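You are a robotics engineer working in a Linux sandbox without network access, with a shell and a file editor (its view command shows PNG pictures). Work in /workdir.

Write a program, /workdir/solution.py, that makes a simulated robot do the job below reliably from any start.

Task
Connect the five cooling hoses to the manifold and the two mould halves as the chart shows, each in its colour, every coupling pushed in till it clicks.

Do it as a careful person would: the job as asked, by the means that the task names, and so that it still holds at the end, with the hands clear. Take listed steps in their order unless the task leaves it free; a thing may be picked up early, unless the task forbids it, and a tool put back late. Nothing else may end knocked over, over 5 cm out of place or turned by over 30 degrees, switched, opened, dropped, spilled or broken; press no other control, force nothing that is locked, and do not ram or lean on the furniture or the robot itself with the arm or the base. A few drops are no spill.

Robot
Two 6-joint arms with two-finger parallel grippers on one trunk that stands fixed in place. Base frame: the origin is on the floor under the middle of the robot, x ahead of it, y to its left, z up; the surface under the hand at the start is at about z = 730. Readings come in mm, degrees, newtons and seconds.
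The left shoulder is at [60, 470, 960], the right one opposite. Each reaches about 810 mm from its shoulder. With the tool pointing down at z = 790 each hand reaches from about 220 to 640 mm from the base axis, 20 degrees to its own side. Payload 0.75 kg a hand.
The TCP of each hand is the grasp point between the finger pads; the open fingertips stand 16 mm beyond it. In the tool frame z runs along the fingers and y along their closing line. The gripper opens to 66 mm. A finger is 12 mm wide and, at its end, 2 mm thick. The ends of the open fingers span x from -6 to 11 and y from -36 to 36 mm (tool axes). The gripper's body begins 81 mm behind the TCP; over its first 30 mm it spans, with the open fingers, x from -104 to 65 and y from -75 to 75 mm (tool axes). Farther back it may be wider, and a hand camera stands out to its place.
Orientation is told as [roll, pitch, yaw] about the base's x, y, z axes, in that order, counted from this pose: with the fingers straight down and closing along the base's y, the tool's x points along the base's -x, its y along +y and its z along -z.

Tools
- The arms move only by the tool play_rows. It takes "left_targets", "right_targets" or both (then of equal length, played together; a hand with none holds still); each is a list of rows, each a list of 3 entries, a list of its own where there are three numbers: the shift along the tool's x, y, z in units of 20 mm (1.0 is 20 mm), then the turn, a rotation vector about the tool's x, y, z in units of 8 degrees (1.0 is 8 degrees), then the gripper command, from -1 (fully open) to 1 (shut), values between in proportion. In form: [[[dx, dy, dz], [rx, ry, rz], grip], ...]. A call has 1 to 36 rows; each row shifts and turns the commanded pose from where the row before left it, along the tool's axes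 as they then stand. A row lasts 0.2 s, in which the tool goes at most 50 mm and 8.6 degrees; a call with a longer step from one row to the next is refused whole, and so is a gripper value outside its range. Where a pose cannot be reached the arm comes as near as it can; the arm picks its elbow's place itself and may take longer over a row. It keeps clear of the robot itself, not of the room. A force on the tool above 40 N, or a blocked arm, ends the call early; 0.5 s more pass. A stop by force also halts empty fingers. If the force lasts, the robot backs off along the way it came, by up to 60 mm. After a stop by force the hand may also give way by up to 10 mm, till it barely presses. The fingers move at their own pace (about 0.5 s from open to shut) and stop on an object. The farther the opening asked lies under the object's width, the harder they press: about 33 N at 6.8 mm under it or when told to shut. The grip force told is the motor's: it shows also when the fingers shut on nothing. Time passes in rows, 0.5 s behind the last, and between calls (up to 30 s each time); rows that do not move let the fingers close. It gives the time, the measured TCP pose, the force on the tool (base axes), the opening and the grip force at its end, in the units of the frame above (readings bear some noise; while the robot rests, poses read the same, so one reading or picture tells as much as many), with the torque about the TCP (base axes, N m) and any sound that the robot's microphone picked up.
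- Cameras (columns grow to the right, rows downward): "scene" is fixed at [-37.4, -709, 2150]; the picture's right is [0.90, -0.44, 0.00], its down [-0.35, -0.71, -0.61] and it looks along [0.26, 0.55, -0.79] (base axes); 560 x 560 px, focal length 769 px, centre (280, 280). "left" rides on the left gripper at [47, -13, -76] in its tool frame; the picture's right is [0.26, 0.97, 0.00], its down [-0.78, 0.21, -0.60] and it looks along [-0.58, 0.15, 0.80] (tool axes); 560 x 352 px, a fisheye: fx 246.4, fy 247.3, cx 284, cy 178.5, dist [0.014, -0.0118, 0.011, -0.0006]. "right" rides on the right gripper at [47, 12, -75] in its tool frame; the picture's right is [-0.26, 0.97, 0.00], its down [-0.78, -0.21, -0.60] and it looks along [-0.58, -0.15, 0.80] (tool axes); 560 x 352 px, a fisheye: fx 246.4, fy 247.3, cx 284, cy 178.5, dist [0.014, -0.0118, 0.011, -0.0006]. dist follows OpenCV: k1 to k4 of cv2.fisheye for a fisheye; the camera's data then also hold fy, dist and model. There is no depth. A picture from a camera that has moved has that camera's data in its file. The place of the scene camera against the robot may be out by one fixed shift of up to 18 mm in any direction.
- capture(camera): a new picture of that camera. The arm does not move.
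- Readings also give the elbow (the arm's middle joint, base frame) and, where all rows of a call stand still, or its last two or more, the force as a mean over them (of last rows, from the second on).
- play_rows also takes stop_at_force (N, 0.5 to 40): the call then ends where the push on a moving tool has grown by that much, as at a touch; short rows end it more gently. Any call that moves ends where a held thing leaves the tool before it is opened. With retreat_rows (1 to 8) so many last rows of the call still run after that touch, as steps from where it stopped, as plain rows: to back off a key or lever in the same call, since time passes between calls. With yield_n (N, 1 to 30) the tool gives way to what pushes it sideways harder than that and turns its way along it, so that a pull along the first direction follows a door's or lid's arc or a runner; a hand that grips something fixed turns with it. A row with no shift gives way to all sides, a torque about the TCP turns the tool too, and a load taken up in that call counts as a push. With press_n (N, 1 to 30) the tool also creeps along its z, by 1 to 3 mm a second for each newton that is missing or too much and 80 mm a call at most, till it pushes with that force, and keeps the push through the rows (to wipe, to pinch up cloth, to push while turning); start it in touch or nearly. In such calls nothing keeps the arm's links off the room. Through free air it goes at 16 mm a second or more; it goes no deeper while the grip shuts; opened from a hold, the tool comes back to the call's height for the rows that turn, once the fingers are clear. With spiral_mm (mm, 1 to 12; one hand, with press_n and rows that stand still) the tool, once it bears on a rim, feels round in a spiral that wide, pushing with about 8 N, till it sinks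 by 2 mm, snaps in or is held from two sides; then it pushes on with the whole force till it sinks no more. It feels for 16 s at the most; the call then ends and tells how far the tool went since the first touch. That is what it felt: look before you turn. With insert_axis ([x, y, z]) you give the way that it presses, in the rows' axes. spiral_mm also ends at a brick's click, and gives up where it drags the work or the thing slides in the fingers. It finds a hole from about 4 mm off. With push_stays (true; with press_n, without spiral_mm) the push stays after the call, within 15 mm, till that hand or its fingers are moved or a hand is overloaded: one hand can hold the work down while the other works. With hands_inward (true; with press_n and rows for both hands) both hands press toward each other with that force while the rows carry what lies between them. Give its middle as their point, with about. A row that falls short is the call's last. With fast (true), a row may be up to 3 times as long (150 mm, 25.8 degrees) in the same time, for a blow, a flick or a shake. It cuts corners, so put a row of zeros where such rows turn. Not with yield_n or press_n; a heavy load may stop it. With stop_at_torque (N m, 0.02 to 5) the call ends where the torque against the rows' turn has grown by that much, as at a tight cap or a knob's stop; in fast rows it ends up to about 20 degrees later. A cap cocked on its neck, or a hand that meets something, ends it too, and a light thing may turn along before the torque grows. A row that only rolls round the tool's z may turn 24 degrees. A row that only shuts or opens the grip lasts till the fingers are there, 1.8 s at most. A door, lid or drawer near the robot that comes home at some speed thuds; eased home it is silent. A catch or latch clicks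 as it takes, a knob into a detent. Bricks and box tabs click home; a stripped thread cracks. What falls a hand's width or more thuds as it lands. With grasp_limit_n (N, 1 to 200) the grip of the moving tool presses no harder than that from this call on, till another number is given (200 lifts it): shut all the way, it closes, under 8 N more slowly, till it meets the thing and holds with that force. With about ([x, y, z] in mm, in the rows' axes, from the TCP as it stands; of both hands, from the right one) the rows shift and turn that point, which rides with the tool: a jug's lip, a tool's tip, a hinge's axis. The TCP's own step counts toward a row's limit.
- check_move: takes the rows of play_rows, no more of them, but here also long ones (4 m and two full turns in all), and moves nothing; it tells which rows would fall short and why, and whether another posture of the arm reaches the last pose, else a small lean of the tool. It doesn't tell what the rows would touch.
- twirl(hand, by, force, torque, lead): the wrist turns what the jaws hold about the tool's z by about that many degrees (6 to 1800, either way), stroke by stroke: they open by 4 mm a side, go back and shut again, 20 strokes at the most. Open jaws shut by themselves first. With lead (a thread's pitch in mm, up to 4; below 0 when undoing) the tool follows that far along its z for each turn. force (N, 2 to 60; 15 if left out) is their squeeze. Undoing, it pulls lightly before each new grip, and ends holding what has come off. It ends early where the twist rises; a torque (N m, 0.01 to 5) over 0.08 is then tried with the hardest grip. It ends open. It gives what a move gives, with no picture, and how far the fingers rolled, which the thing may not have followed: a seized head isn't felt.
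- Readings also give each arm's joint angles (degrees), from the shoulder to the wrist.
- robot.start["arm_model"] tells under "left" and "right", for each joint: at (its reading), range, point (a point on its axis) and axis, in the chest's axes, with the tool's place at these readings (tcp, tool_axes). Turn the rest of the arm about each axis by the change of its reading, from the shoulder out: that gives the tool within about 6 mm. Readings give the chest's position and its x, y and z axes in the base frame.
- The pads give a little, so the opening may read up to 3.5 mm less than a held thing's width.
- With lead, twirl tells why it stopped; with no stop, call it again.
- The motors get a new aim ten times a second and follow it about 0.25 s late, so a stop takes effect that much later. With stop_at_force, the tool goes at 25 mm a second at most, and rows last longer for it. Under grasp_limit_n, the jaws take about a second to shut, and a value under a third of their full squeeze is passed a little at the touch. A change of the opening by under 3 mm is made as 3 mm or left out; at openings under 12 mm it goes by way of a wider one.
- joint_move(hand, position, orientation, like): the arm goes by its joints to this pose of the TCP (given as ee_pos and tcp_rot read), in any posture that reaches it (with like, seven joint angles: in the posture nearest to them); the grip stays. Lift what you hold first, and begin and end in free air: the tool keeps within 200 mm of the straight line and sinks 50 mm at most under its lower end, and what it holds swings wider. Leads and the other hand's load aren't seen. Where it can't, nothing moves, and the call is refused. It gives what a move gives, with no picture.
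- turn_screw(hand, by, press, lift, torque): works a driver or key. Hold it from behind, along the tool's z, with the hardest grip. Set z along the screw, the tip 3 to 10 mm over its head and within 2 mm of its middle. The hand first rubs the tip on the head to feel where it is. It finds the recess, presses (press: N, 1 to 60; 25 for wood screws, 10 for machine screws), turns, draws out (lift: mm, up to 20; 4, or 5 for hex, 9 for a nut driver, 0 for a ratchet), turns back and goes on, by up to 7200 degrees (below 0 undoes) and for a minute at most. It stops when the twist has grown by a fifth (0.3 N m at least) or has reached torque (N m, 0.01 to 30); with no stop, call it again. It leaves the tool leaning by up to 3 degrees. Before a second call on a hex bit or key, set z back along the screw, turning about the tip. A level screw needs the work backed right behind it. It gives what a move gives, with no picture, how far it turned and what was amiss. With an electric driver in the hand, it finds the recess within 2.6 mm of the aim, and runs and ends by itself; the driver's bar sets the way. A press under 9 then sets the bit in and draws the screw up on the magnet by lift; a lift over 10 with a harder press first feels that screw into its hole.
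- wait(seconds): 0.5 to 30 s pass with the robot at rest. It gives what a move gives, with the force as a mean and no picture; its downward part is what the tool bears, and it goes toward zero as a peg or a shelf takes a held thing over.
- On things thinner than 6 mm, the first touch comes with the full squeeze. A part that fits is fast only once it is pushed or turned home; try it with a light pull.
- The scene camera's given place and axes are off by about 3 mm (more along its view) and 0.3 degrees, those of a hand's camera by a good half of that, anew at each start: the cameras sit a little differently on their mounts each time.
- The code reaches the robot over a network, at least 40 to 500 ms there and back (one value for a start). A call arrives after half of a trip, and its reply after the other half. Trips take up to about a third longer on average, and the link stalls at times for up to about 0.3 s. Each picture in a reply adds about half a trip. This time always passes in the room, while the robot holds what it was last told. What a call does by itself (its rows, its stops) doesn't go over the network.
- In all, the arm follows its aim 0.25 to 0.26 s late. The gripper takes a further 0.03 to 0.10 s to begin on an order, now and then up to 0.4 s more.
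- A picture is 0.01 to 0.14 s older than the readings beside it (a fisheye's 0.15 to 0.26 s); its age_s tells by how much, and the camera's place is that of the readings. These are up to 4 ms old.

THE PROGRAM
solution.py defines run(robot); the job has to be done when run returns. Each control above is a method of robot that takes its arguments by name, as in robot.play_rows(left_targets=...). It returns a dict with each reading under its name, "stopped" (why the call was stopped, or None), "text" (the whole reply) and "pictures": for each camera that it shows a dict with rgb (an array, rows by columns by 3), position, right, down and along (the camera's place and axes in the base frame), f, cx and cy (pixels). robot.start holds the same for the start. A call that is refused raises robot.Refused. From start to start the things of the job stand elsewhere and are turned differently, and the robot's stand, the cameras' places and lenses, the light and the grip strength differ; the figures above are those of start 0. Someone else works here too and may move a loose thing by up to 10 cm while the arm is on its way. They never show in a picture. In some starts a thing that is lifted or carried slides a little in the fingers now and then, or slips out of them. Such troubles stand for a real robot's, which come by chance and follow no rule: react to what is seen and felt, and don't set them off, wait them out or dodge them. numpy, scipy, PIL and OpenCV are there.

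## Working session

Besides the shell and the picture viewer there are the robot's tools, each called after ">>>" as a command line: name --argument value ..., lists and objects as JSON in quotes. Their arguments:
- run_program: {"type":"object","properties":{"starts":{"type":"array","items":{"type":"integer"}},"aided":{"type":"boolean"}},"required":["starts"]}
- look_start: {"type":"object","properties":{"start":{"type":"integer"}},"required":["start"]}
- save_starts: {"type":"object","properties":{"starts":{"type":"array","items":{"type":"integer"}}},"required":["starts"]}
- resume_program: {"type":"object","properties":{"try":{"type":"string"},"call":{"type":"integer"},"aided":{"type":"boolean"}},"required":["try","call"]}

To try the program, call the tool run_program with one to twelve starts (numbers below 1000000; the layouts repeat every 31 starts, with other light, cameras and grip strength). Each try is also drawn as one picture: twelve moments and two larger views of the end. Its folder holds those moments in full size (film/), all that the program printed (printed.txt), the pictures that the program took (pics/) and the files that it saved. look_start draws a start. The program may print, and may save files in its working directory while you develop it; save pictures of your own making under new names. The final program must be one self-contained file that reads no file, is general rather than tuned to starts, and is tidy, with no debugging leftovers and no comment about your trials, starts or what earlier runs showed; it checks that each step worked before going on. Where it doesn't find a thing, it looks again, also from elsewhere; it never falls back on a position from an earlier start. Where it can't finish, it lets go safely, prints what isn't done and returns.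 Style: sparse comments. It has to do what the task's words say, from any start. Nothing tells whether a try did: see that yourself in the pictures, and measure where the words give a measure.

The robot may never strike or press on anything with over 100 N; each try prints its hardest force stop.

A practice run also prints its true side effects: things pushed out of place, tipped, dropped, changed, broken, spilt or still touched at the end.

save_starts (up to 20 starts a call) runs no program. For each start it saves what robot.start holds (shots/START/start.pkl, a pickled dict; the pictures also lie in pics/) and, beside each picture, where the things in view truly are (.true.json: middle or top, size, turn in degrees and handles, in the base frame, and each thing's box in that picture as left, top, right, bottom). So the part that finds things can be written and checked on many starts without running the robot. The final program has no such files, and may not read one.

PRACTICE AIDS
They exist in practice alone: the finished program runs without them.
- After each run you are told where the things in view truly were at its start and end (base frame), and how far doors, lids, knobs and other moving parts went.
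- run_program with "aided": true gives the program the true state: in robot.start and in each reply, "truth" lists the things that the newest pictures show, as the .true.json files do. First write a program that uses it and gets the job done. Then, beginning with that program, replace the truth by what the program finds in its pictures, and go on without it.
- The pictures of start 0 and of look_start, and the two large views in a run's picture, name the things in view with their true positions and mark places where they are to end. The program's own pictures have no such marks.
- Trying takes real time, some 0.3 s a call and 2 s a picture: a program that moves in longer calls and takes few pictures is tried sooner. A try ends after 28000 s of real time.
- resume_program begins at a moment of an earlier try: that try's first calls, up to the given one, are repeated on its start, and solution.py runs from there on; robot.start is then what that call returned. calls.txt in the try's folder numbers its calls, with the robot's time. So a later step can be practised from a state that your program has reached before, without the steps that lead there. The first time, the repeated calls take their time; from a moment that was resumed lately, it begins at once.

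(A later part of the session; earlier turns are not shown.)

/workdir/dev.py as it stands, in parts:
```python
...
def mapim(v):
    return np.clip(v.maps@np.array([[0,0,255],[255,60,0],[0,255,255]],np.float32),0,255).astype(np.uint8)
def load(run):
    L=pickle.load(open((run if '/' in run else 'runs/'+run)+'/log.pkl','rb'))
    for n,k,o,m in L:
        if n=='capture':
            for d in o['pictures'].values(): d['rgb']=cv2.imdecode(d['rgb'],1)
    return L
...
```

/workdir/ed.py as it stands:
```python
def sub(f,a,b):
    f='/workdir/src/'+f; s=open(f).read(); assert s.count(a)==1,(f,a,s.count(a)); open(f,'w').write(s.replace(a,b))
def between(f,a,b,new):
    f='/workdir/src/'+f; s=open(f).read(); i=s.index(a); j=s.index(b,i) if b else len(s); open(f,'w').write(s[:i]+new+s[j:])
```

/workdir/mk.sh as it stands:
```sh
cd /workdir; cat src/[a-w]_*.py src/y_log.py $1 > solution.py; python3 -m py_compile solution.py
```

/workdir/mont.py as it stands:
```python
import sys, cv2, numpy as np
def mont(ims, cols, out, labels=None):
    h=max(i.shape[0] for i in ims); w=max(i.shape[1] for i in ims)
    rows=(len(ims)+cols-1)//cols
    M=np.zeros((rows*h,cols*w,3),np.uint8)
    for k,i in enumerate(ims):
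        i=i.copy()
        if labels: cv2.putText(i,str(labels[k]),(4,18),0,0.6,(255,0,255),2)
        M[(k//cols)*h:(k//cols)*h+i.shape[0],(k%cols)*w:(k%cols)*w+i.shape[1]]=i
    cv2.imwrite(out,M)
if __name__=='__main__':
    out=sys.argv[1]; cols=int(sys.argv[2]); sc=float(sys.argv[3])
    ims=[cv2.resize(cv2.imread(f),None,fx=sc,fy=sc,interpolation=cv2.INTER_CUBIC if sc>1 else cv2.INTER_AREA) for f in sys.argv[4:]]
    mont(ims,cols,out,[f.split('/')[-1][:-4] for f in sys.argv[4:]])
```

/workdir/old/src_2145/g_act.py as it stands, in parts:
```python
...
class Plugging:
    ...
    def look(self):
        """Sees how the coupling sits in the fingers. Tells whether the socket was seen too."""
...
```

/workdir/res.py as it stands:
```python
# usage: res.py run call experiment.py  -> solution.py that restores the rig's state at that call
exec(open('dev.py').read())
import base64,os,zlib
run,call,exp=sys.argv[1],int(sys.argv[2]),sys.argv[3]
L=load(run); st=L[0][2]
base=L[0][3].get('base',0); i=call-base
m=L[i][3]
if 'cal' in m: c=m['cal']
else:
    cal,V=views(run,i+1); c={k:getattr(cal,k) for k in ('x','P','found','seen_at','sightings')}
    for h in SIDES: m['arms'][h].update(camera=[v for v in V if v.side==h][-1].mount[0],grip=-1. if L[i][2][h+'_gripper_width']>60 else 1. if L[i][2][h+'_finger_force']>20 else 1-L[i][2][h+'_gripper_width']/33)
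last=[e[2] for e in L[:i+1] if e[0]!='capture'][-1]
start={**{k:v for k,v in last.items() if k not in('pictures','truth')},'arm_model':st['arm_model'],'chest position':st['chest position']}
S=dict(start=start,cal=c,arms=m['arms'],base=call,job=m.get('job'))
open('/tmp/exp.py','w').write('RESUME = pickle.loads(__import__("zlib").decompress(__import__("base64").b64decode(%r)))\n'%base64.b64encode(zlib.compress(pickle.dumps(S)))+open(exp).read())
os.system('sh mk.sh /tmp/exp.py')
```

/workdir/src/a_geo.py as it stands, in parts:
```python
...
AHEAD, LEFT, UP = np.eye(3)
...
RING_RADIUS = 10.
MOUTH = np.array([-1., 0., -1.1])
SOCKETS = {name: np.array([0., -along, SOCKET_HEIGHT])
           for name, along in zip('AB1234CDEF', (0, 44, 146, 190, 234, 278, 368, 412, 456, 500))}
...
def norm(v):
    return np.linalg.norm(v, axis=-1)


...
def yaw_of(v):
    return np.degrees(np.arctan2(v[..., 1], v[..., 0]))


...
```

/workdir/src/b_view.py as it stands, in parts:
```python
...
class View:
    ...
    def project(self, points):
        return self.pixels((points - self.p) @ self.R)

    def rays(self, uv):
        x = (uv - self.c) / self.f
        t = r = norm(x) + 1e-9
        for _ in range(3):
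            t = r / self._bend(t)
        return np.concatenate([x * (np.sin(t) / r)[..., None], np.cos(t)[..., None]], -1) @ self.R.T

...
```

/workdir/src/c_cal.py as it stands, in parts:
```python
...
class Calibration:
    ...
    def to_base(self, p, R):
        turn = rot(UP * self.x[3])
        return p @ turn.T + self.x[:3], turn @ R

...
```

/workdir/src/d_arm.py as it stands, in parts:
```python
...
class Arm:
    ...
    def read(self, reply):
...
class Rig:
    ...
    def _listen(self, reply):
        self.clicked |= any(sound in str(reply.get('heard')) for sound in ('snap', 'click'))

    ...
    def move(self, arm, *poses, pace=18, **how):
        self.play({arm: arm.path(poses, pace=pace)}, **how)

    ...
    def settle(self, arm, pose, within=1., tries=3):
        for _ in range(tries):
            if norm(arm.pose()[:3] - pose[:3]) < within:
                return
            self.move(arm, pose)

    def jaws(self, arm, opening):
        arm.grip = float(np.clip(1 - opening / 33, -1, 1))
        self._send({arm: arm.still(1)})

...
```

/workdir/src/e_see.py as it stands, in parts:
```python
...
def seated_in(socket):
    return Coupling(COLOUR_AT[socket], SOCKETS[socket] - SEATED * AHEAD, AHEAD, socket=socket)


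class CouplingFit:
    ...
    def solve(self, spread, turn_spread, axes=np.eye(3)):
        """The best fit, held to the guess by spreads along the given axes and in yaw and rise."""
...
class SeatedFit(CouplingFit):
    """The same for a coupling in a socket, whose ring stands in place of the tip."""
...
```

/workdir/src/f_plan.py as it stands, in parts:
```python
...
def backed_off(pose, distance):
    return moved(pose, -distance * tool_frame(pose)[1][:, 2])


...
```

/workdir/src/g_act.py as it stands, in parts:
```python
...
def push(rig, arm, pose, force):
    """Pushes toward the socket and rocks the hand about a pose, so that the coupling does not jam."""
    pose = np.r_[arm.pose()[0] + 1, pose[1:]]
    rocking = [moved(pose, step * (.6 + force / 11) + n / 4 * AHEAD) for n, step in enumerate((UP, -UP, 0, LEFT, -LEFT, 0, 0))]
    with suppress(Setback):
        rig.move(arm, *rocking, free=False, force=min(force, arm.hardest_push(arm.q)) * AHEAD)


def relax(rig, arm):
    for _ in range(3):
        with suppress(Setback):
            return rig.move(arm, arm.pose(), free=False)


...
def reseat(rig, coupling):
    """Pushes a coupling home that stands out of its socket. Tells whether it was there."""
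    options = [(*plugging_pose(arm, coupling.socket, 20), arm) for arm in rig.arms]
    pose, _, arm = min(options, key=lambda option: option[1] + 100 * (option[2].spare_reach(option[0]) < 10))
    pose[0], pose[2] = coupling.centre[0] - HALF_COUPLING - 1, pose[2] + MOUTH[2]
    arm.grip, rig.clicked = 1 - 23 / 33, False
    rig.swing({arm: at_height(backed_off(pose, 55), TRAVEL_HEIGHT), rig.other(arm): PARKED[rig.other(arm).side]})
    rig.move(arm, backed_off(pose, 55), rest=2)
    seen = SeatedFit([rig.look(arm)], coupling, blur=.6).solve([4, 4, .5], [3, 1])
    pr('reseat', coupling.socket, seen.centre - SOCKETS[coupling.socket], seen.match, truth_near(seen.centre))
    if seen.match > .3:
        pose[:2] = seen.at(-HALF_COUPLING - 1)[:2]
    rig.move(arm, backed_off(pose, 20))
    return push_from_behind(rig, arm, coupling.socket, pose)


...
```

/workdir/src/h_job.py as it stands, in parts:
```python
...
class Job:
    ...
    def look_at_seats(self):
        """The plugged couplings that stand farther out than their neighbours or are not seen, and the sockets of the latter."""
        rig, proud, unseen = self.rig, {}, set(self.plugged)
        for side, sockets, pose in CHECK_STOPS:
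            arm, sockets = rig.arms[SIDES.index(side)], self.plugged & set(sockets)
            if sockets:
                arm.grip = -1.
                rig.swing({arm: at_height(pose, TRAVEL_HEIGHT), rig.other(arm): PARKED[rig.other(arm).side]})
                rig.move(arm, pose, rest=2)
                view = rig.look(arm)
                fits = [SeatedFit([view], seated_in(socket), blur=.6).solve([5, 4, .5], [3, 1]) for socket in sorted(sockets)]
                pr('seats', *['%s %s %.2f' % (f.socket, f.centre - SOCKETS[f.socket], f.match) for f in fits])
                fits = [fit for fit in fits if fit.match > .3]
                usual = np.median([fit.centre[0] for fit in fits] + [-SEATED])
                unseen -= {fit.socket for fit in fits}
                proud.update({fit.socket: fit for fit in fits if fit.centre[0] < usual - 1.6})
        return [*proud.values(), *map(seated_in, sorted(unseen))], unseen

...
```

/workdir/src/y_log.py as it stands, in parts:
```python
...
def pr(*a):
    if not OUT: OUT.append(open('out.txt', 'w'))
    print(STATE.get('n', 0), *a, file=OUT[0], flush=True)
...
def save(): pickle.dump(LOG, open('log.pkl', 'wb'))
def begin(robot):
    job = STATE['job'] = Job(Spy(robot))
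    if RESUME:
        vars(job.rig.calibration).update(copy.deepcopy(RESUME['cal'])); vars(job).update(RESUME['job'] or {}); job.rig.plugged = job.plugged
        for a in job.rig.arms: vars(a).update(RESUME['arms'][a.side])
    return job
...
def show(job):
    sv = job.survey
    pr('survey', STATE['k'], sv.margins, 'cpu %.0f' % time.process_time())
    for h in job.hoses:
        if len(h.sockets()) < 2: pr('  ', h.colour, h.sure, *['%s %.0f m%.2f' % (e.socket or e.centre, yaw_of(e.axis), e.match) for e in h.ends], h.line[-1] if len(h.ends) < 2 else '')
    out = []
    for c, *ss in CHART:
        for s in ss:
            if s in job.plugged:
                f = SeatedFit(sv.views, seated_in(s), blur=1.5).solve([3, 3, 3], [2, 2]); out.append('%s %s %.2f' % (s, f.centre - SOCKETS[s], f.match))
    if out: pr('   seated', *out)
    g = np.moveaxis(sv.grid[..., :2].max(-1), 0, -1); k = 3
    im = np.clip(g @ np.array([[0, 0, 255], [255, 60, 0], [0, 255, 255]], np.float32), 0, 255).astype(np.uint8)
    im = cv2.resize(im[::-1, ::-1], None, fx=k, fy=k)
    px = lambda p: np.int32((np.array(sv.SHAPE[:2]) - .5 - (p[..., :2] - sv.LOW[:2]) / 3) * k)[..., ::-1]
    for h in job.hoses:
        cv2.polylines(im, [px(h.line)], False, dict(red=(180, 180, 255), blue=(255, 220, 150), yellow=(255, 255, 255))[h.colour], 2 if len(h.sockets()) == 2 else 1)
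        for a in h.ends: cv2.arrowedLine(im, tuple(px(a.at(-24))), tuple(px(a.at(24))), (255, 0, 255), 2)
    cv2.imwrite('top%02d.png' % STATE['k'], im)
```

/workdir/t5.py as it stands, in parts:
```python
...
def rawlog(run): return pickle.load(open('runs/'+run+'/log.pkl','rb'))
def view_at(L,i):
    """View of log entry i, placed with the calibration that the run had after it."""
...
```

```bash
cd /workdir && python3 - <<'E'
exec(open('t5.py').read().split("if __name__")[0])
L=rawlog('020_start24')
v=view_at(L,723); ims=[]
for s in 'CDEF':
    u=v.project(SOCKETS[s][None]-20*AHEAD)[0]; x,y=np.int32(u)
    a=v.rgb[max(y-50,0):y+50,max(x-35,0):x+35,::-1]; b=mapim(v)[max(y-50,0):y+50,max(x-35,0):x+35]
    ims+= [cv2.resize(a,None,fx=5,fy=5,interpolation=cv2.INTER_CUBIC)]
    ims+= [cv2.resize(b,None,fx=5,fy=5,interpolation=cv2.INTER_CUBIC)]
mont(ims[0::2]+ims[1::2],4,'v/a.png',list('CDEFCDEF'))
print(v.p)
E
cat src/b_view.py
```

```text
[ -49.4 -430.6  227. ]

# ---------------------------------------------------------------- pictures

class View:
    """A hand camera's picture, its colour maps and where it was taken."""

    def __init__(self, data, tool, opening):
        self.f = np.array([data['f'], data.get('fy', data['f'])], float)
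        self.c = np.array([data['cx'], data['cy']], float)
        self.k = data['dist']
        axes = Rotation.from_matrix(np.array([data['right'], data['down'], data['along']]).T).as_matrix()
        self.mount = (data['position'] - tool[0]) @ tool[1], tool[1].T @ axes
        self.p, self.R = self.mount
        height, width = data['rgb'].shape[:2]
        self.grid = np.dstack(np.meshgrid(np.arange(width), np.arange(height)))
        self.free = self._free_of_fingers(opening)
        self._colour_maps(data['rgb'])

    def _bend(self, t):
        t2, k = t * t, self.k
        return 1 + t2 * (k[0] + t2 * (k[1] + t2 * (k[2] + t2 * k[3])))

    def pixels(self, Q):
        r = np.hypot(Q[..., 0], Q[..., 1]) + 1e-9
        t = np.minimum(np.arctan2(r, Q[..., 2]), 1.6)
        return Q[..., :2] * (t * self._bend(t) / r)[..., None] * self.f + self.c

    def project(self, points):
        return self.pixels((points - self.p) @ self.R)

    def rays(self, uv):
        x = (uv - self.c) / self.f
        t = r = norm(x) + 1e-9
        for _ in range(3):
            t = r / self._bend(t)
        return np.concatenate([x * (np.sin(t) / r)[..., None], np.cos(t)[..., None]], -1) @ self.R.T

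    def on_level(self, uv, height):
        d = self.rays(uv)
        return self.p + d * ((height - self.p[2]) / np.minimum(d[..., 2:], -1e-3))

    def _free_of_fingers(self, opening):
        hidden = (norm((self.grid - self.c) / self.f) > 1.09).astype(np.uint8)
        for finger in np.round(self.project(finger_points(opening))).astype(np.int32):
            for a, b in zip(finger, finger[1:]):
                cv2.fillConvexPoly(hidden, cv2.convexHull(np.vstack([a, b])), 1)
        return cv2.dilate(hidden, cv2.getStructuringElement(cv2.MORPH_ELLIPSE, (11, 11))) == 0

    def _colour_maps(self, rgb):
        """How red, blue and yellow each pixel is, with the greys balanced. Brass counts as yellow."""
        image = cv2.GaussianBlur(rgb.astype(np.float32), (0, 0), .6)
        some = image[::3, ::3][self.free[::3, ::3]]
        grey = some[(some.max(1) < 245) & (some.min(1) > 50) & (some.min(1) > .72 * some.max(1))]
        if len(grey) > 200:
            image *= 1 / np.median(grey / grey.mean(1, keepdims=True), 0)
        r, g, b = cv2.split(image)
        self.light = np.maximum(np.maximum(r, g), b)
        scale = self.light + 25
        hue = (g - b) / np.maximum(r - b, 8)
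        warm = ramp((r - b) / scale, .1, .42) * ramp(hue, 1.7, 1.3)
        golden = ramp(hue, .25, .5)
        blue = ramp((b - r) / scale, .12, .42) * ramp((b - g) / scale, 0, .1)
        maps = np.dstack([warm * (1 - golden), blue, warm * golden])
        filled = cv2.morphologyEx(maps, cv2.MORPH_CLOSE, cv2.getStructuringElement(cv2.MORPH_ELLIPSE, (9, 9)))
        self.maps = np.where(rgb.max(2, keepdims=True) > 245, filled, maps)
        self.gold = (np.minimum(r, g) - b) / scale

    def mind_blocks(self):
        """Notes how far off the blocks are at each pixel, and how well each colour can be told there."""
        steps = 1 / (self.rays(self.grid[::2, ::2]) + 1e-9)
        depth, painted = np.full(steps.shape[:2], 2000.), np.zeros(steps.shape)
        for paint, low, high in BLOCKS:
            a, b = (low - self.p) * steps, (high - self.p) * steps
            near, far = np.minimum(a, b).max(-1), np.maximum(a, b).min(-1)
            hit = (0 < near) & (near < np.minimum(far, depth))
            depth[hit], painted[hit] = near[hit], [paint == colour for colour in COLOURS]
        size = self.light.shape[::-1]
        self.depth = cv2.resize(cv2.erode(depth, np.ones((3, 3))).astype(np.float32), size)
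        painted = cv2.resize(cv2.dilate(painted, np.ones((7, 7))).astype(np.float32), size)
        self.plain = 1 - painted
        return self

    def rings(self):
        """Brass rings in the picture: middle, long diameter and the paint around them."""
        contours, tree = cv2.findContours((self.gold > .2).astype(np.uint8), cv2.RETR_CCOMP, cv2.CHAIN_APPROX_NONE)
        ellipses = [fitted_ellipse(c) for c in contours]
        found = []
        for ellipse, (_, _, _, parent) in zip(ellipses, tree[0] if contours else ()):
            if ellipse is None or (parent >= 0 and ellipses[parent] is not None):
                continue
            middle, axes = ellipse
            if parent >= 0:
                axes = axes * 1.9
            turns = heading(np.arange(0, 360, 30))[:, :2] @ axes
            inside, rim = sample(self.light, middle[None])[0], sample(self.light, middle + .75 * turns)
            if inside > .75 * np.percentile(rim, 70) or np.mean(sample(self.gold, middle + .75 * turns) > .12) < .7:
                continue
            red, blue = np.mean(sample(self.maps, middle + 1.45 * turns) > .5, 0)[:2]
            paint = 'grey' if max(red, blue) < .4 else 'red' if red > blue else 'blue'
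            found.append((middle, 2 * norm(axes).max(), paint))
        return found


def fitted_ellipse(contour):
    if len(contour) < 20:
        return None
    middle, (short, long), turn = cv2.fitEllipse(contour)
    if short < 3 or short < .35 * long or abs(cv2.contourArea(contour) / (np.pi * short * long / 4) - 1) > .06:
        return None
    return np.array(middle), heading([turn, turn + 90])[:, :2] * [[short / 2 + .4], [long / 2 + .4]]


def sample(image, uv):
    """Bilinear values of an image at pixels; zero outside it."""
    flat = uv.reshape(-1, 2).astype(np.float32)
    padded = np.pad(flat, ((0, -len(flat) % 256), (0, 0))).reshape(-1, 256, 2)
    values = cv2.remap(image, padded, None, cv2.INTER_LINEAR)
    return values.reshape(-1, *image.shape[2:])[:len(flat)].reshape(uv.shape[:-1] + image.shape[2:])
```

View /workdir/v/a.png

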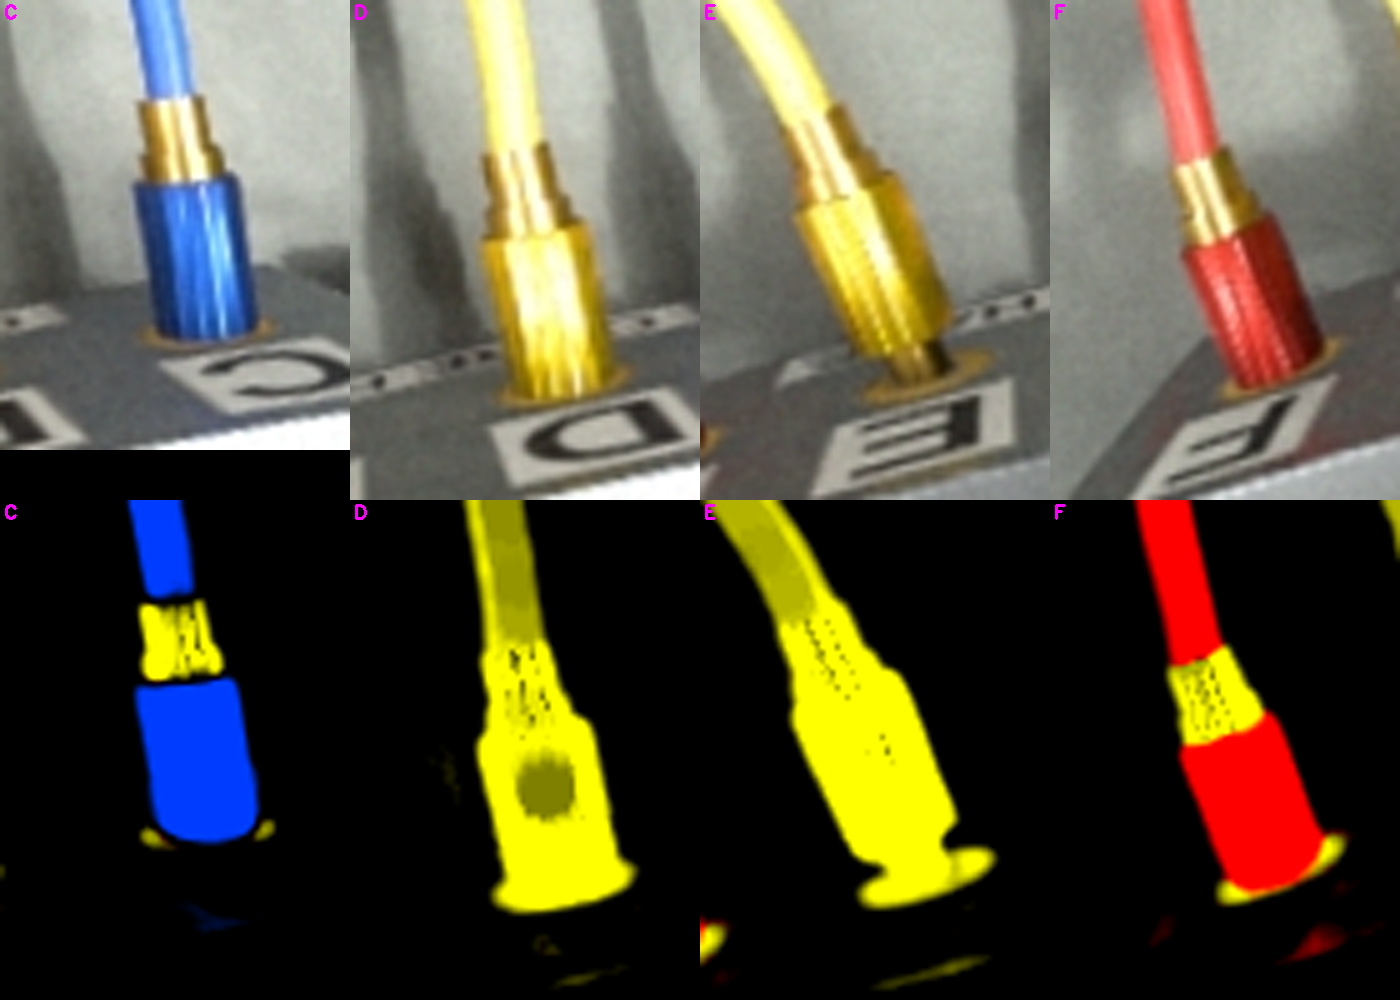

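```bash
cd /workdir && cp -r src old/src_2330 && cat ed.py && python3 - <<'E'
from ed import *
between('src/e_see.py','class SeatedFit(CouplingFit):','# ---------------------------------------------------------------- the hoses on the table','''class SeatedFit(CouplingFit):
    """The same for a coupling in a socket, leaving out the pixels of the socket's ring."""
    POWERS = (0, 1, 1, 1, 0)

    def __init__(self, views, guess):
        super().__init__(views, guess, blur=.6)
        on_face = self.origins - self.rays * self.origins[:, :1] / self.rays[:, :1]
        self.weight = self.weight * (norm(on_face - SOCKETS[guess.socket]) > RING_RADIUS + 3)


''')
E
sed -n '/^class SeatedFit/,/^class Hose/p' src/e_see.py; cat > t13.py <<'E'
exec(open('t5.py').read().split("if __name__")[0])
for run,calls in (('020_start24',(696,699,702,705,717,720,723)),('020_start0',(402,405,408,411,458,461,500,503))):
    L=rawlog(run)
    for c in calls:
        v=view_at(L,c); pl=L[c][3]['job']['plugged']; out=[]
        for s in sorted(pl):
            if abs(SOCKETS[s][1]-v.p[1])>110: continue
            f=SeatedFit([v],seated_in(s)).solve([5,4,.5],[5,1]); out.append('%s %s %.0f %.2f'%(s,f.centre-SOCKETS[s],yaw_of(f.axis),f.match))
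        print(c,*out)
E
python3 t13.py
```

```text
def sub(f,a,b):
    f='/workdir/src/'+f; s=open(f).read(); assert s.count(a)==1,(f,a,s.count(a)); open(f,'w').write(s.replace(a,b))
def between(f,a,b,new):
    f='/workdir/src/'+f; s=open(f).read(); i=s.index(a); j=s.index(b,i) if b else len(s); open(f,'w').write(s[:i]+new+s[j:])
class SeatedFit(CouplingFit):
    """The same for a coupling in a socket, whose ring stands in place of the tip."""
    PARTS = ((12, 12.5, RING_RADIUS, 1), *CouplingFit.PARTS[1:])
    POWERS = (0, 1, 1, 1, 0)


# ---------------------------------------------------------------- the hoses on the table

@dataclass(eq=False)
class Hose:
696 1 [-13.3  -1.    0. ] -1 1.05 A [-13.2   0.2  -0.1] -0 1.05 B [-13.5  -1.1  -0. ] 2 1.06
699 1 [-12.8   0.2  -0.1] -1 1.05 2 [-20.3   0.3  -0. ] -2 1.05 3 [-13.3  -1.1   0. ] 4 1.06 4 [-13.    0.2   0. ] -5 1.06
702 C [-12.2   1.2  -0.1] -0 1.05 D [-12.1   1.3   0.1] -2 0.94 E [-12.6  -0.7   0.4] 6 1.06 F [-11.9   0.7   0. ] -3 1.06
705 1 [-11.6   0.2  -0. ] -0 0.58 2 [-19.6   0.5   0.1] -1 0.54 3 [-14.1  -0.2  -0. ] 5 0.59 4 [-13.4   0.6  -0. ] -5 0.62
717 1 [-13.2  -1.1   0. ] -1 1.05 A [-13.3   0.2  -0.1] -0 1.05 B [-13.6  -1.2  -0. ] 2 1.06
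720 1 [-13.    0.   -0.1] -1 1.05 2 [-13.1   0.1  -0. ] -2 1.05 3 [-13.6  -1.2   0. ] 4 1.06 4 [-13.3   0.2   0. ] -5 1.06
723 C [-11.9   1.3  -0.1] -0 1.05 D [-11.8   1.4   0.1] -2 0.94 E [-12.3  -0.7   0.4] 6 1.06 F [-11.6   0.6   0.1] -3 1.06
402 B [-12.9  -0.7  -0.1] 2 1.06
405 3 [-13.2   5.6  -0.3] 14 0.02
408 D [-11.7   0.8   0.2] -2 1.06 E [-11.8  -1.4   0.3] 1 1.06
411 3 [-14.8   1.3  -0.1] 3 0.04
458 B [-13.6  -0.9  -0. ] 2 1.06
461 D [-12.7  -0.1   0.1] -1 1.06 E [-12.8  -2.1   0.2] 2 1.06
500 B [-13.4  -0.4   0. ] 1 1.06
503 D [-12.5  -0.8   0.2] -1 1.06 E [-12.6  -2.7   0.2] 2 1.06Traceback (most recent call last):
  File "<stdin>", line 2, in <module>
  File "/workdir/ed.py", line 4, in between
    f='/workdir/src/'+f; s=open(f).read(); i=s.index(a); j=s.index(b,i) if b else len(s); open(f,'w').write(s[:i]+new+s[j:])
                           ~~~~^^^
FileNotFoundError: [Errno 2] No such file or directory: '/workdir/src/src/e_see.py'
```

```bash
cd /workdir && python3 - <<'E'
from ed import *
between('e_see.py','class SeatedFit(CouplingFit):','# ---------------------------------------------------------------- the hoses on the table','''class SeatedFit(CouplingFit):
    """The same for a coupling in a socket, leaving out the pixels of the socket's ring."""
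    POWERS = (0, 1, 1, 1, 0)

    def __init__(self, views, guess):
        super().__init__(views, guess, blur=.6)
        on_face = self.origins - self.rays * self.origins[:, :1] / self.rays[:, :1]
        self.weight = self.weight * (norm(on_face - SOCKETS[guess.socket]) > RING_RADIUS + 3)


''')
sub('h_job.py',"SeatedFit([view], seated_in(socket), blur=.6).solve([5, 4, .5], [3, 1])","SeatedFit([view], seated_in(socket)).solve([5, 4, .5], [5, 1])")
sub('g_act.py',"SeatedFit([rig.look(arm)], coupling, blur=.6).solve([4, 4, .5], [3, 1])","SeatedFit([rig.look(arm)], coupling).solve([4, 4, .5], [5, 1])")
sub('y_log.py',"SeatedFit(sv.views, seated_in(s), blur=1.5)","SeatedFit(sv.views, seated_in(s))")
E
python3 t13.py
```

```text
696 1 [-13.3  -1.    0. ] -1 1.05 A [-13.2   0.2  -0.1] 0 1.05 B [-13.5  -1.1  -0. ] 2 1.05
699 1 [-12.7   0.3  -0.1] -1 1.05 2 [-20.4   0.3  -0.1] -2 1.06 3 [-13.3  -1.    0. ] 5 1.06 4 [-13.    0.1   0.1] -5 1.06
702 C [-12.    1.1  -0.1] -0 1.05 D [-12.    1.4   0. ] -2 0.93 E [-18.5  -1.4   0.3] 6 1.00 F [-12.    0.6   0. ] -3 1.05
705 1 [-11.5   0.1  -0. ] -0 0.58 2 [-21.9   2.3  -0.1] 3 0.57 3 [-13.9  -0.6  -0. ] 5 0.59 4 [-12.4   1.2   0. ] -4 0.60
717 1 [-13.3  -1.    0. ] -1 1.05 A [-13.3   0.2  -0.1] 0 1.05 B [-13.5  -1.2  -0. ] 2 1.05
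720 1 [-13.    0.1  -0.1] -1 1.05 2 [-13.1   0.1  -0.1] -2 1.05 3 [-13.6  -0.9   0. ] 5 1.05 4 [-13.3   0.    0. ] -5 1.06
723 C [-11.8   1.3  -0.1] -0 1.05 D [-11.8   1.5   0.1] -1 0.93 E [-18.3  -1.4   0.3] 6 1.04 F [-11.7   0.5   0. ] -3 1.06
402 B [-12.7  -0.7  -0. ] 2 1.05
405 3 [-4.  13.8 -0.1] 24 0.02
408 D [-12.3   0.9   0.1] -1 1.06 E [-12.6  -1.4   0.2] 1 1.06
411 3 [-9.3 12.1 -0.1] 18 0.09
458 B [-13.6  -1.   -0. ] 2 1.05
461 D [-12.8  -0.    0.1] -1 1.05 E [-13.1  -2.2   0.2] 2 1.05
500 B [-13.4  -0.5  -0. ] 0 1.05
503 D [-12.6  -0.7   0.1] -1 1.05 E [-13.   -2.8   0.2] 2 1.05
```

```bash
cd /workdir && python3 - <<'E'
import cv2,json,numpy as np
from mont import mont
ims=[];names=[]
for n in (0,22,23,6,15,14):
    im=cv2.imread('shots/%d/pics/000_scene.png'%n); T=json.load(open('shots/%d/pics/000_scene.true.json'%n))
    T=T if isinstance(T,list) else T.get('things',T)
    b=np.array([t['box'] for t in T if 'hose' in t['name']]); x0,y0=b[:,:2].min(0); x1,y1=b[:,2:].max(0); cx,cy=int((x0+x1)/2),int((y0+y1)/2)
    c=im[max(cy-110,0):cy+90,max(cx-130,0):cx+130]; ims.append(cv2.resize(c,(520,400),interpolation=cv2.INTER_CUBIC)); names.append(n)
    print(n,[(t['name'][0],t['centre']) for t in T if 'coupling' in t['name']],[t['centre'] for t in T if 'manifold' in t['name']][:1])
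mont(ims,3,'v/a.png',names)
E
```

```text
Traceback (most recent call last):
  File "<stdin>", line 7, in <module>
KeyError: 'box'
```

View /workdir/v/a.png

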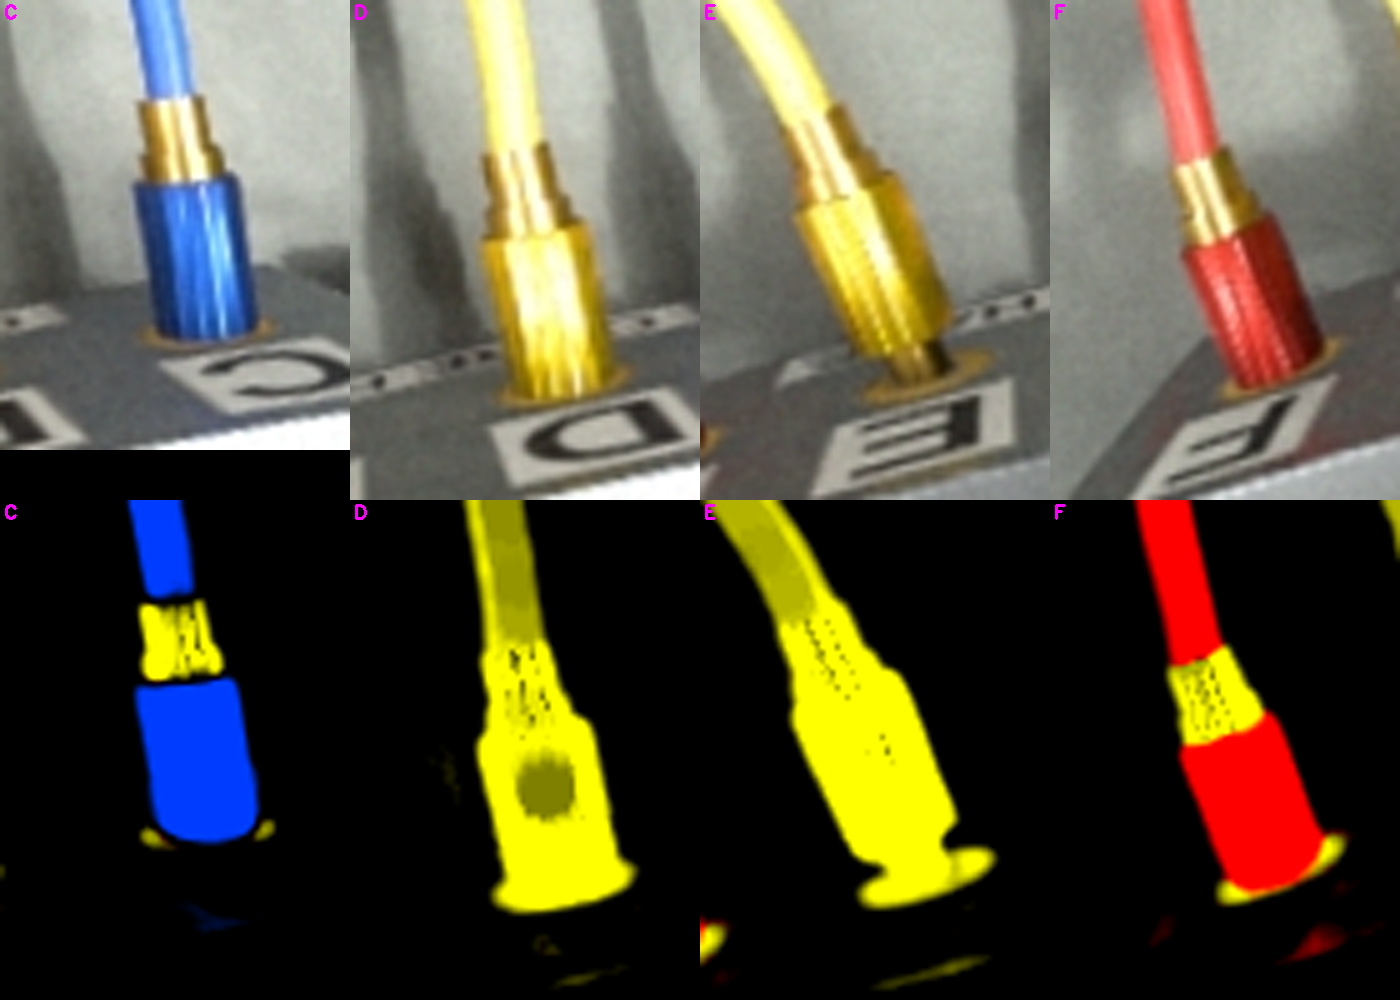

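```bash
cd /workdir && python3 - <<'E'
import json
T=json.load(open('shots/0/pics/000_scene.true.json')); T=T if isinstance(T,list) else list(T.values())[0]
for t in T[:30]: print(str(t)[:420])
E
```

```text
Traceback (most recent call last):
  File "<stdin>", line 3, in <module>
TypeError: 'float' object is not subscriptable
```

```bash
cd /workdir && python3 - <<'E'
import json
T=json.load(open('shots/0/pics/000_scene.true.json')); print(T.keys())
for t in T['things'][:30]: print(str(t)[:380])
E
```

```text
dict_keys(['time_s', 'things'])
{'name': 'blue hose', 'centre': [287.0, 231.0, 734.0], 'corners': [[286.0, 21.0, 738.0], [290.0, 441.0, 738.0], [290.0, 441.0, 738.0], [286.0, 21.0, 738.0]], 'top_z': 738.0, 'box': [186, 250, 260, 390]}
{'name': 'blue hose coupling', 'centre': [290.0, 465.0, 738.0], 'size': [16.0, 16.0, 48.0], 'yaw': 179.0, 'tilt': 90, 'foot_top_z': [728.0, 748.0], 'box': [179, 235, 189, 251]}
{'name': 'blue hose coupling', 'centre': [286.0, -3.0, 738.0], 'size': [16.0, 16.0, 48.0], 'yaw': 0.0, 'tilt': 90, 'foot_top_z': [728.0, 748.0]}
{'name': 'blue hose', 'centre': [311.0, 121.0, 734.0], 'corners': [[311.0, -89.0, 738.0], [315.0, 331.0, 738.0], [315.0, 331.0, 738.0], [311.0, -89.0, 738.0]], 'top_z': 738.0, 'box': [213, 279, 289, 418]}
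{'name': 'blue hose coupling', 'centre': [315.0, 355.0, 738.0], 'size': [16.0, 16.0, 48.0], 'yaw': 180.0, 'tilt': 90, 'foot_top_z': [728.0, 748.0], 'box': [205, 264, 217, 282]}
{'name': 'blue hose coupling', 'centre': [311.0, -113.0, 738.0], 'size': [16.0, 16.0, 48.0], 'yaw': 0.0, 'tilt': 90, 'foot_top_z': [728.0, 748.0]}
{'name': 'red hose', 'centre': [404.0, 266.0, 735.0], 'corners': [[465.0, 466.0, 738.0], [465.0, 466.0, 738.0], [367.0, 60.0, 738.0], [367.0, 60.0, 738.0]], 'top_z': 738.0, 'box': [248, 219, 272, 331]}
{'name': 'red hose coupling', 'centre': [474.0, 488.0, 738.0], 'size': [16.0, 16.0, 48.0], 'yaw': 157.0, 'tilt': 90, 'foot_top_z': [728.0, 748.0], 'box': [246, 204, 253, 220]}
{'name': 'red hose coupling', 'centre': [364.0, 36.0, 738.0], 'size': [16.0, 16.0, 48.0], 'yaw': -8.0, 'tilt': 90, 'foot_top_z': [728.0, 748.0]}
{'name': 'red hose', 'centre': [489.0, 193.0, 741.0], 'corners': [[641.0, 283.0, 783.0], [574.0, 279.0, 748.0], [427.0, 17.0, 737.0], [427.0, 17.0, 737.0]], 'top_z': 783.0, 'box': [300, 235, 350, 366]}
{'name': 'red hose coupling', 'centre': [662.0, 286.0, 795.0], 'size': [16.0, 16.0, 48.0], 'yaw': 94.0, 'tilt': 120, 'foot_top_z': [775.0, 815.0], 'box': [348, 220, 366, 237]}
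{'name': 'red hose coupling', 'centre': [429.0, -7.0, 738.0], 'size': [16.0, 16.0, 48.0], 'yaw': 4.0, 'tilt': 93, 'foot_top_z': [727.0, 749.0], 'box': [318, 364, 334, 385]}
{'name': 'yellow hose', 'centre': [411.0, 174.0, 741.0], 'corners': [[463.0, 60.0, 738.0], [361.0, 288.0, 738.0], [361.0, 288.0, 738.0], [463.0, 60.0, 738.0]], 'top_z': 744.0, 'box': [240, 285, 325, 346]}
{'name': 'yellow hose coupling', 'centre': [351.0, 310.0, 738.0], 'size': [16.0, 16.0, 48.0], 'yaw': -155.0, 'tilt': 90, 'foot_top_z': [727.0, 749.0], 'box': [224, 274, 242, 288]}
{'name': 'yellow hose coupling', 'centre': [472.0, 38.0, 738.0], 'size': [16.0, 16.0, 48.0], 'yaw': 23.0, 'tilt': 90, 'foot_top_z': [727.0, 749.0], 'box': [324, 343, 344, 359]}
{'name': 'green riser block', 'centre': [320.0, -345.0, 755.0], 'size': [40.0, 56.0, 50.0], 'yaw': -90.0, 'tilt': 0, 'foot_top_z': [730.0, 780.0], 'box': [341, 518, 381, 559]}
```

```bash
cd /workdir && cat > lay.py <<'E'
import cv2,json,numpy as np,sys
from mont import mont
def layout(n):
    T=json.load(open('shots/%d/pics/000_scene.true.json'%n))['things']
    return T
if __name__=='__main__':
    T=layout(0); print([(t['name'],t['centre']) for t in T if 'hose' not in t['name']][:12])
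E
python3 lay.py; grep -n "true.json" *.py | head
```

```text
[('green riser block', [320.0, -345.0, 755.0])]
lay.py:4:    T=json.load(open('shots/%d/pics/000_scene.true.json'%n))['things']
```

```bash
cd /workdir && python3 - <<'E'
import cv2,json,numpy as np
from mont import mont
ims=[];names=[]
for n in range(31):
    im=cv2.imread('shots/%d/pics/000_scene.png'%n); T=json.load(open('shots/%d/pics/000_scene.true.json'%n))['things']
    cam=json.load(open('shots/%d/pics/000_scene.json'%n))
    C=np.array([t['centre'] for t in T if 'coupling' in t['name']])
    xs=np.arange(700,170,-2.); ys=np.arange(600,-260,-2.)
    P=np.dstack([*np.meshgrid(xs,ys,indexing='ij'),np.full((len(xs),len(ys)),735.)])-cam['position']
    z=P@cam['along']; u=P@cam['right']/z*cam['f']+cam['cx']; v=P@cam['down']/z*cam['f']+cam['cy']
    o=cv2.remap(im,u.astype('f'),v.astype('f'),cv2.INTER_CUBIC)
    for t in T:
        if 'coupling' in t['name']:
            c=t['centre']; cv2.circle(o,(int((600-c[1])/2),int((700-c[0])/2)),4,dict(r=(0,0,255),b=(255,100,0),y=(0,255,255))[t['name'][0]],-1)
    ims.append(cv2.resize(o,None,fx=.75,fy=.75,interpolation=cv2.INTER_AREA)); names.append(n)
mont(ims,5,'v/a.png',names)
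E
```

```text
(no output)
```

View /workdir/v/a.png

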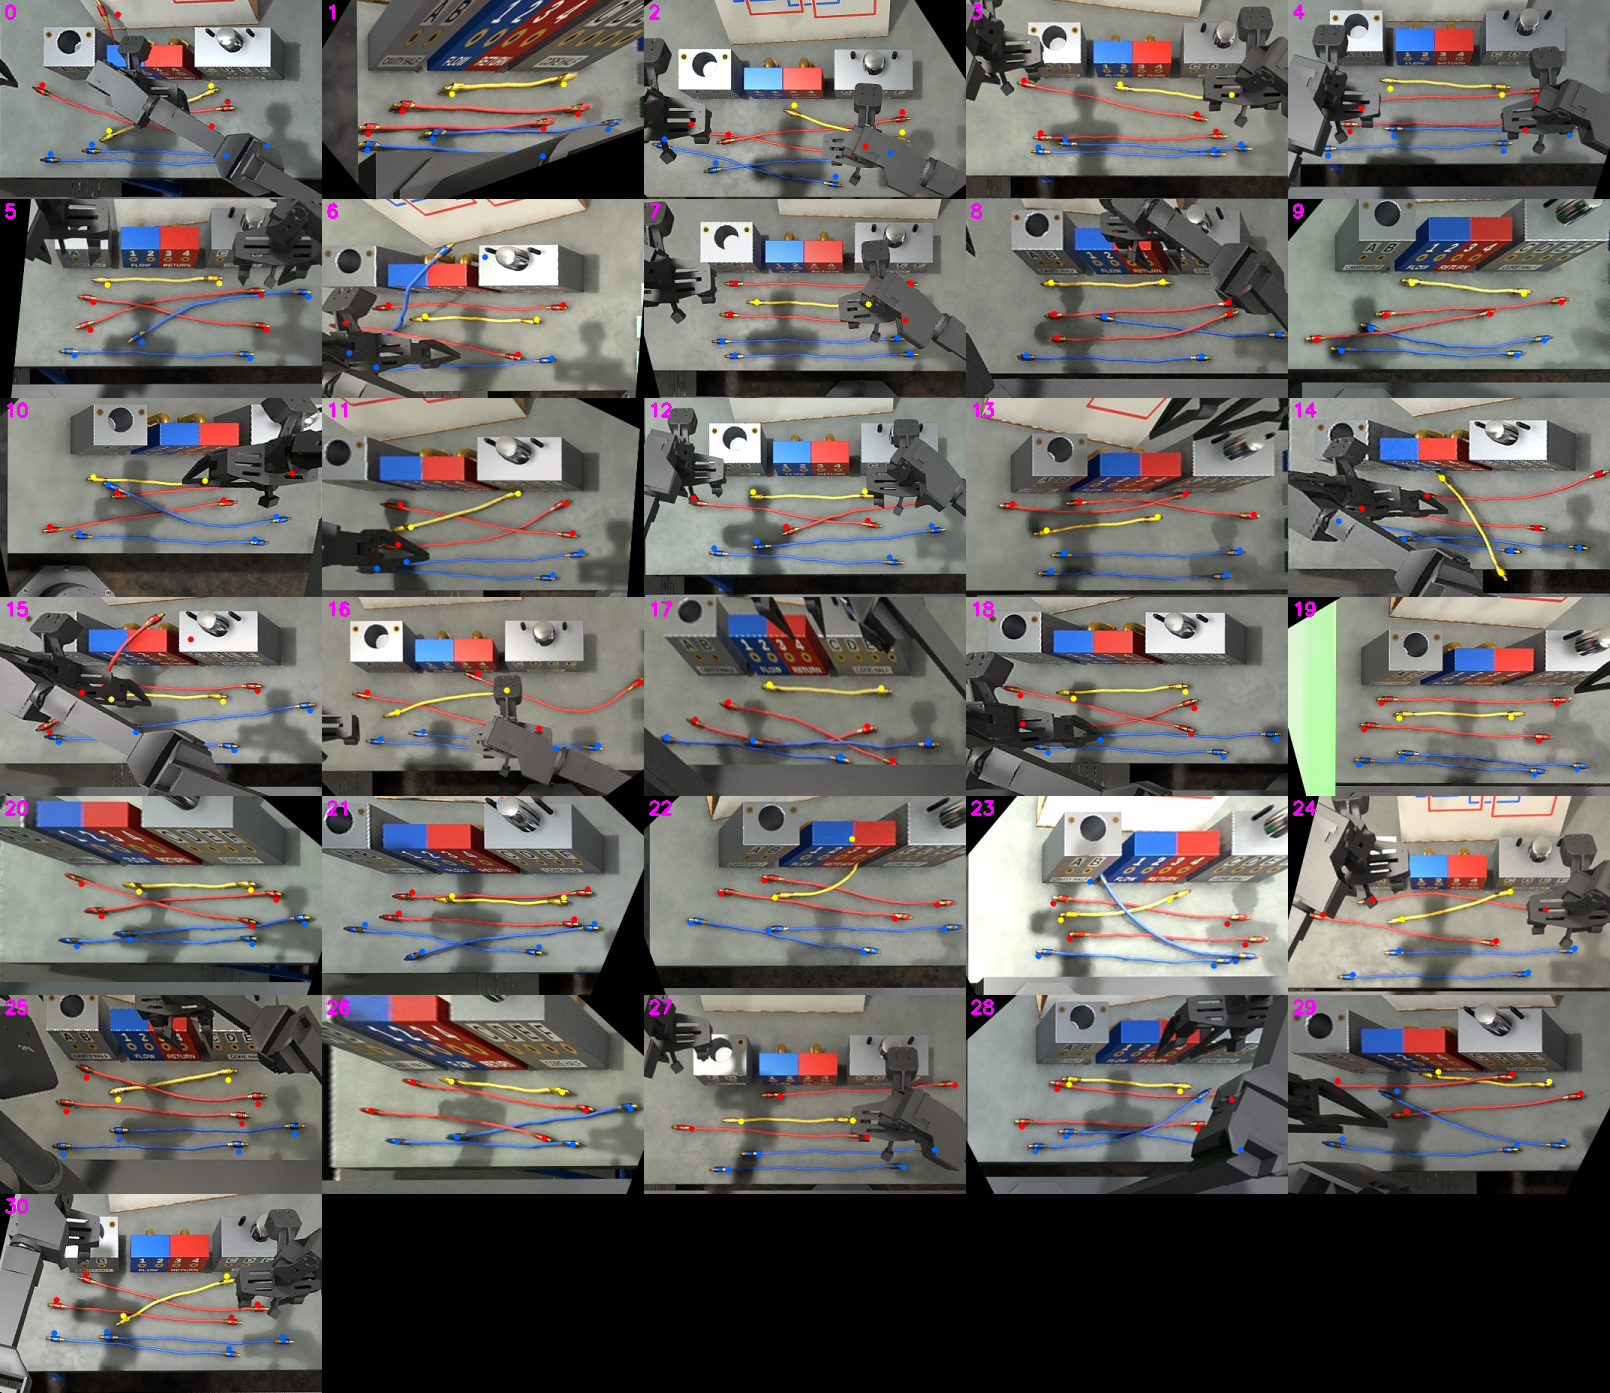

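```bash
cd /workdir && cat > src/z_e5.py <<'E'
def tru(rig, arm, socket):
    o = rig.robot.capture(camera=arm.side); rig._listen(o)
    p = rig.calibration.to_base(SOCKETS[socket], np.eye(3))[0]
    c = min((t for t in o['truth'] if t['name'].endswith('coupling')), key=lambda t: norm(np.array(t['centre']) - p))
    return 'TRUE %s tilt %s yaw %s' % (c['centre'], c['tilt'], c['yaw'])
def run(robot):
    job = begin(robot); rig = job.rig; arm = rig.arms[0]; S = '4'
    try:
        rig.clicked = False
        pose = arm.pose(); pr('start', pose, tru(rig, arm, S), rig.calibration.to_base(SOCKETS[S], np.eye(3))[0])
        for force in (6, 10, 14, 17, 20, 23):
            push(rig, arm, pose, force); pr('push', force, arm.pose() - pose, arm.force, tru(rig, arm, S))
            if rig.clicked: return
        relax(rig, arm); pr('relax', arm.pose() - pose, tru(rig, arm, S))
        rig.jaws(arm, 23); pr('open', arm.pose() - pose, tru(rig, arm, S))
        pose = backed_off(np.r_[SOCKETS[S] + MOUTH + (8.5 - 48) * AHEAD, pose[3:]], -3)
        rig.move(arm, pose, pace=6); rig.settle(arm, pose); rig.jaws(arm, 0); pr('ferrule', arm.opening, arm.pose() - pose, tru(rig, arm, S))
        for force in (10, 16, 20, 23, 26):
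            push(rig, arm, pose, force); pr('push', force, arm.pose() - pose, arm.force, tru(rig, arm, S))
            if rig.clicked: return
        for y, z in ((0, -3), (0, -6), (3, -3), (6, 0), (3, 3), (0, 6), (-3, 3), (-6, 0), (-3, -3)):
            p = np.r_[arm.pose()[0] + 1, pose[1] + y, pose[2] + z, pose[3:]]
            rig.move(arm, p, p, free=False, force=23 * AHEAD); pr('bias', y, z, arm.pose() - pose, arm.force, tru(rig, arm, S))
            if rig.clicked: return
    except Exception: pr(traceback.format_exc())
    finally: save()
E
python3 res.py 020_start0 371 src/z_e5.py
```

```text
(no output)
```

>>> resume_program --try "020_start0" --call 371 --aided true

```text
start 0: the program ran to its end; ended at 727 s after 37 calls; force stops 0; side effects: ch blue0 b on the floor; ch blue1 b on the floor; ch red3 a is still touched; picture: runs/021_start0/film.png
truly, at the start (base frame, mm): blue hose middle [287.0, 231.0, 734.0]; blue hose coupling middle [290.0, 465.0, 738.0], turned 179.0 degrees; blue hose coupling middle [286.0, -3.0, 738.0], turned 0.0 degrees; blue hose middle [311.0, 121.0, 734.0]; blue hose coupling middle [315.0, 355.0, 738.0], turned 180.0 degrees; blue hose coupling middle [311.0, -113.0, 738.0], turned 0.0 degrees; red hose middle [404.0, 266.0, 735.0]; red hose coupling middle [474.0, 488.0, 738.0], turned 157.0 degrees; red hose coupling middle [364.0, 36.0, 738.0], turned -8.0 degrees; red hose middle [489.0, 193.0, 741.0]; red hose coupling middle [662.0, 286.0, 795.0], turned 94.0 degrees; red hose coupling middle [429.0, -7.0, 738.0], turned 4.0 degrees; yellow hose middle [411.0, 174.0, 741.0]; yellow hose coupling middle [351.0, 310.0, 738.0], turned -155.0 degrees; yellow hose coupling middle [472.0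, 38.0, 738.0], turned 23.0 degrees; green riser block middle [320.0, -345.0, 755.0], turned -90.0 degrees
truly, at the end (base frame, mm): blue hose middle [189.0, 368.0, 19.0]; blue hose coupling middle [120.0, 148.0, 55.0], turned 11.0 degrees; blue hose middle [191.0, 302.0, 26.0]; blue hose coupling middle [146.0, 75.0, 55.0], turned 161.0 degrees; red hose middle [380.0, 167.0, 753.0]; red hose coupling middle [497.0, 327.0, 775.0], turned 88.0 degrees; red hose coupling middle [382.0, -57.0, 750.0], turned 1.0 degrees; red hose middle [288.0, 85.0, 714.0]; red hose coupling middle [497.0, 94.0, 775.0], turned -93.0 degrees; red hose coupling middle [169.0, 76.0, 543.0], turned -177.0 degrees; yellow hose middle [416.0, -56.0, 762.0]; yellow hose coupling middle [497.0, -38.0, 775.0], turned -93.0 degrees; yellow hose coupling middle [497.0, -83.0, 775.0], turned -88.0 degrees; green riser block middle [320.0, -345.0, 755.0], turned -90.0 degrees; black ejector plate middle [320.0, -468.0, 737.0], turned -90.0 degrees; green riser block middle [410.0, -345.0, 755.0], turned -90.0 degrees
```

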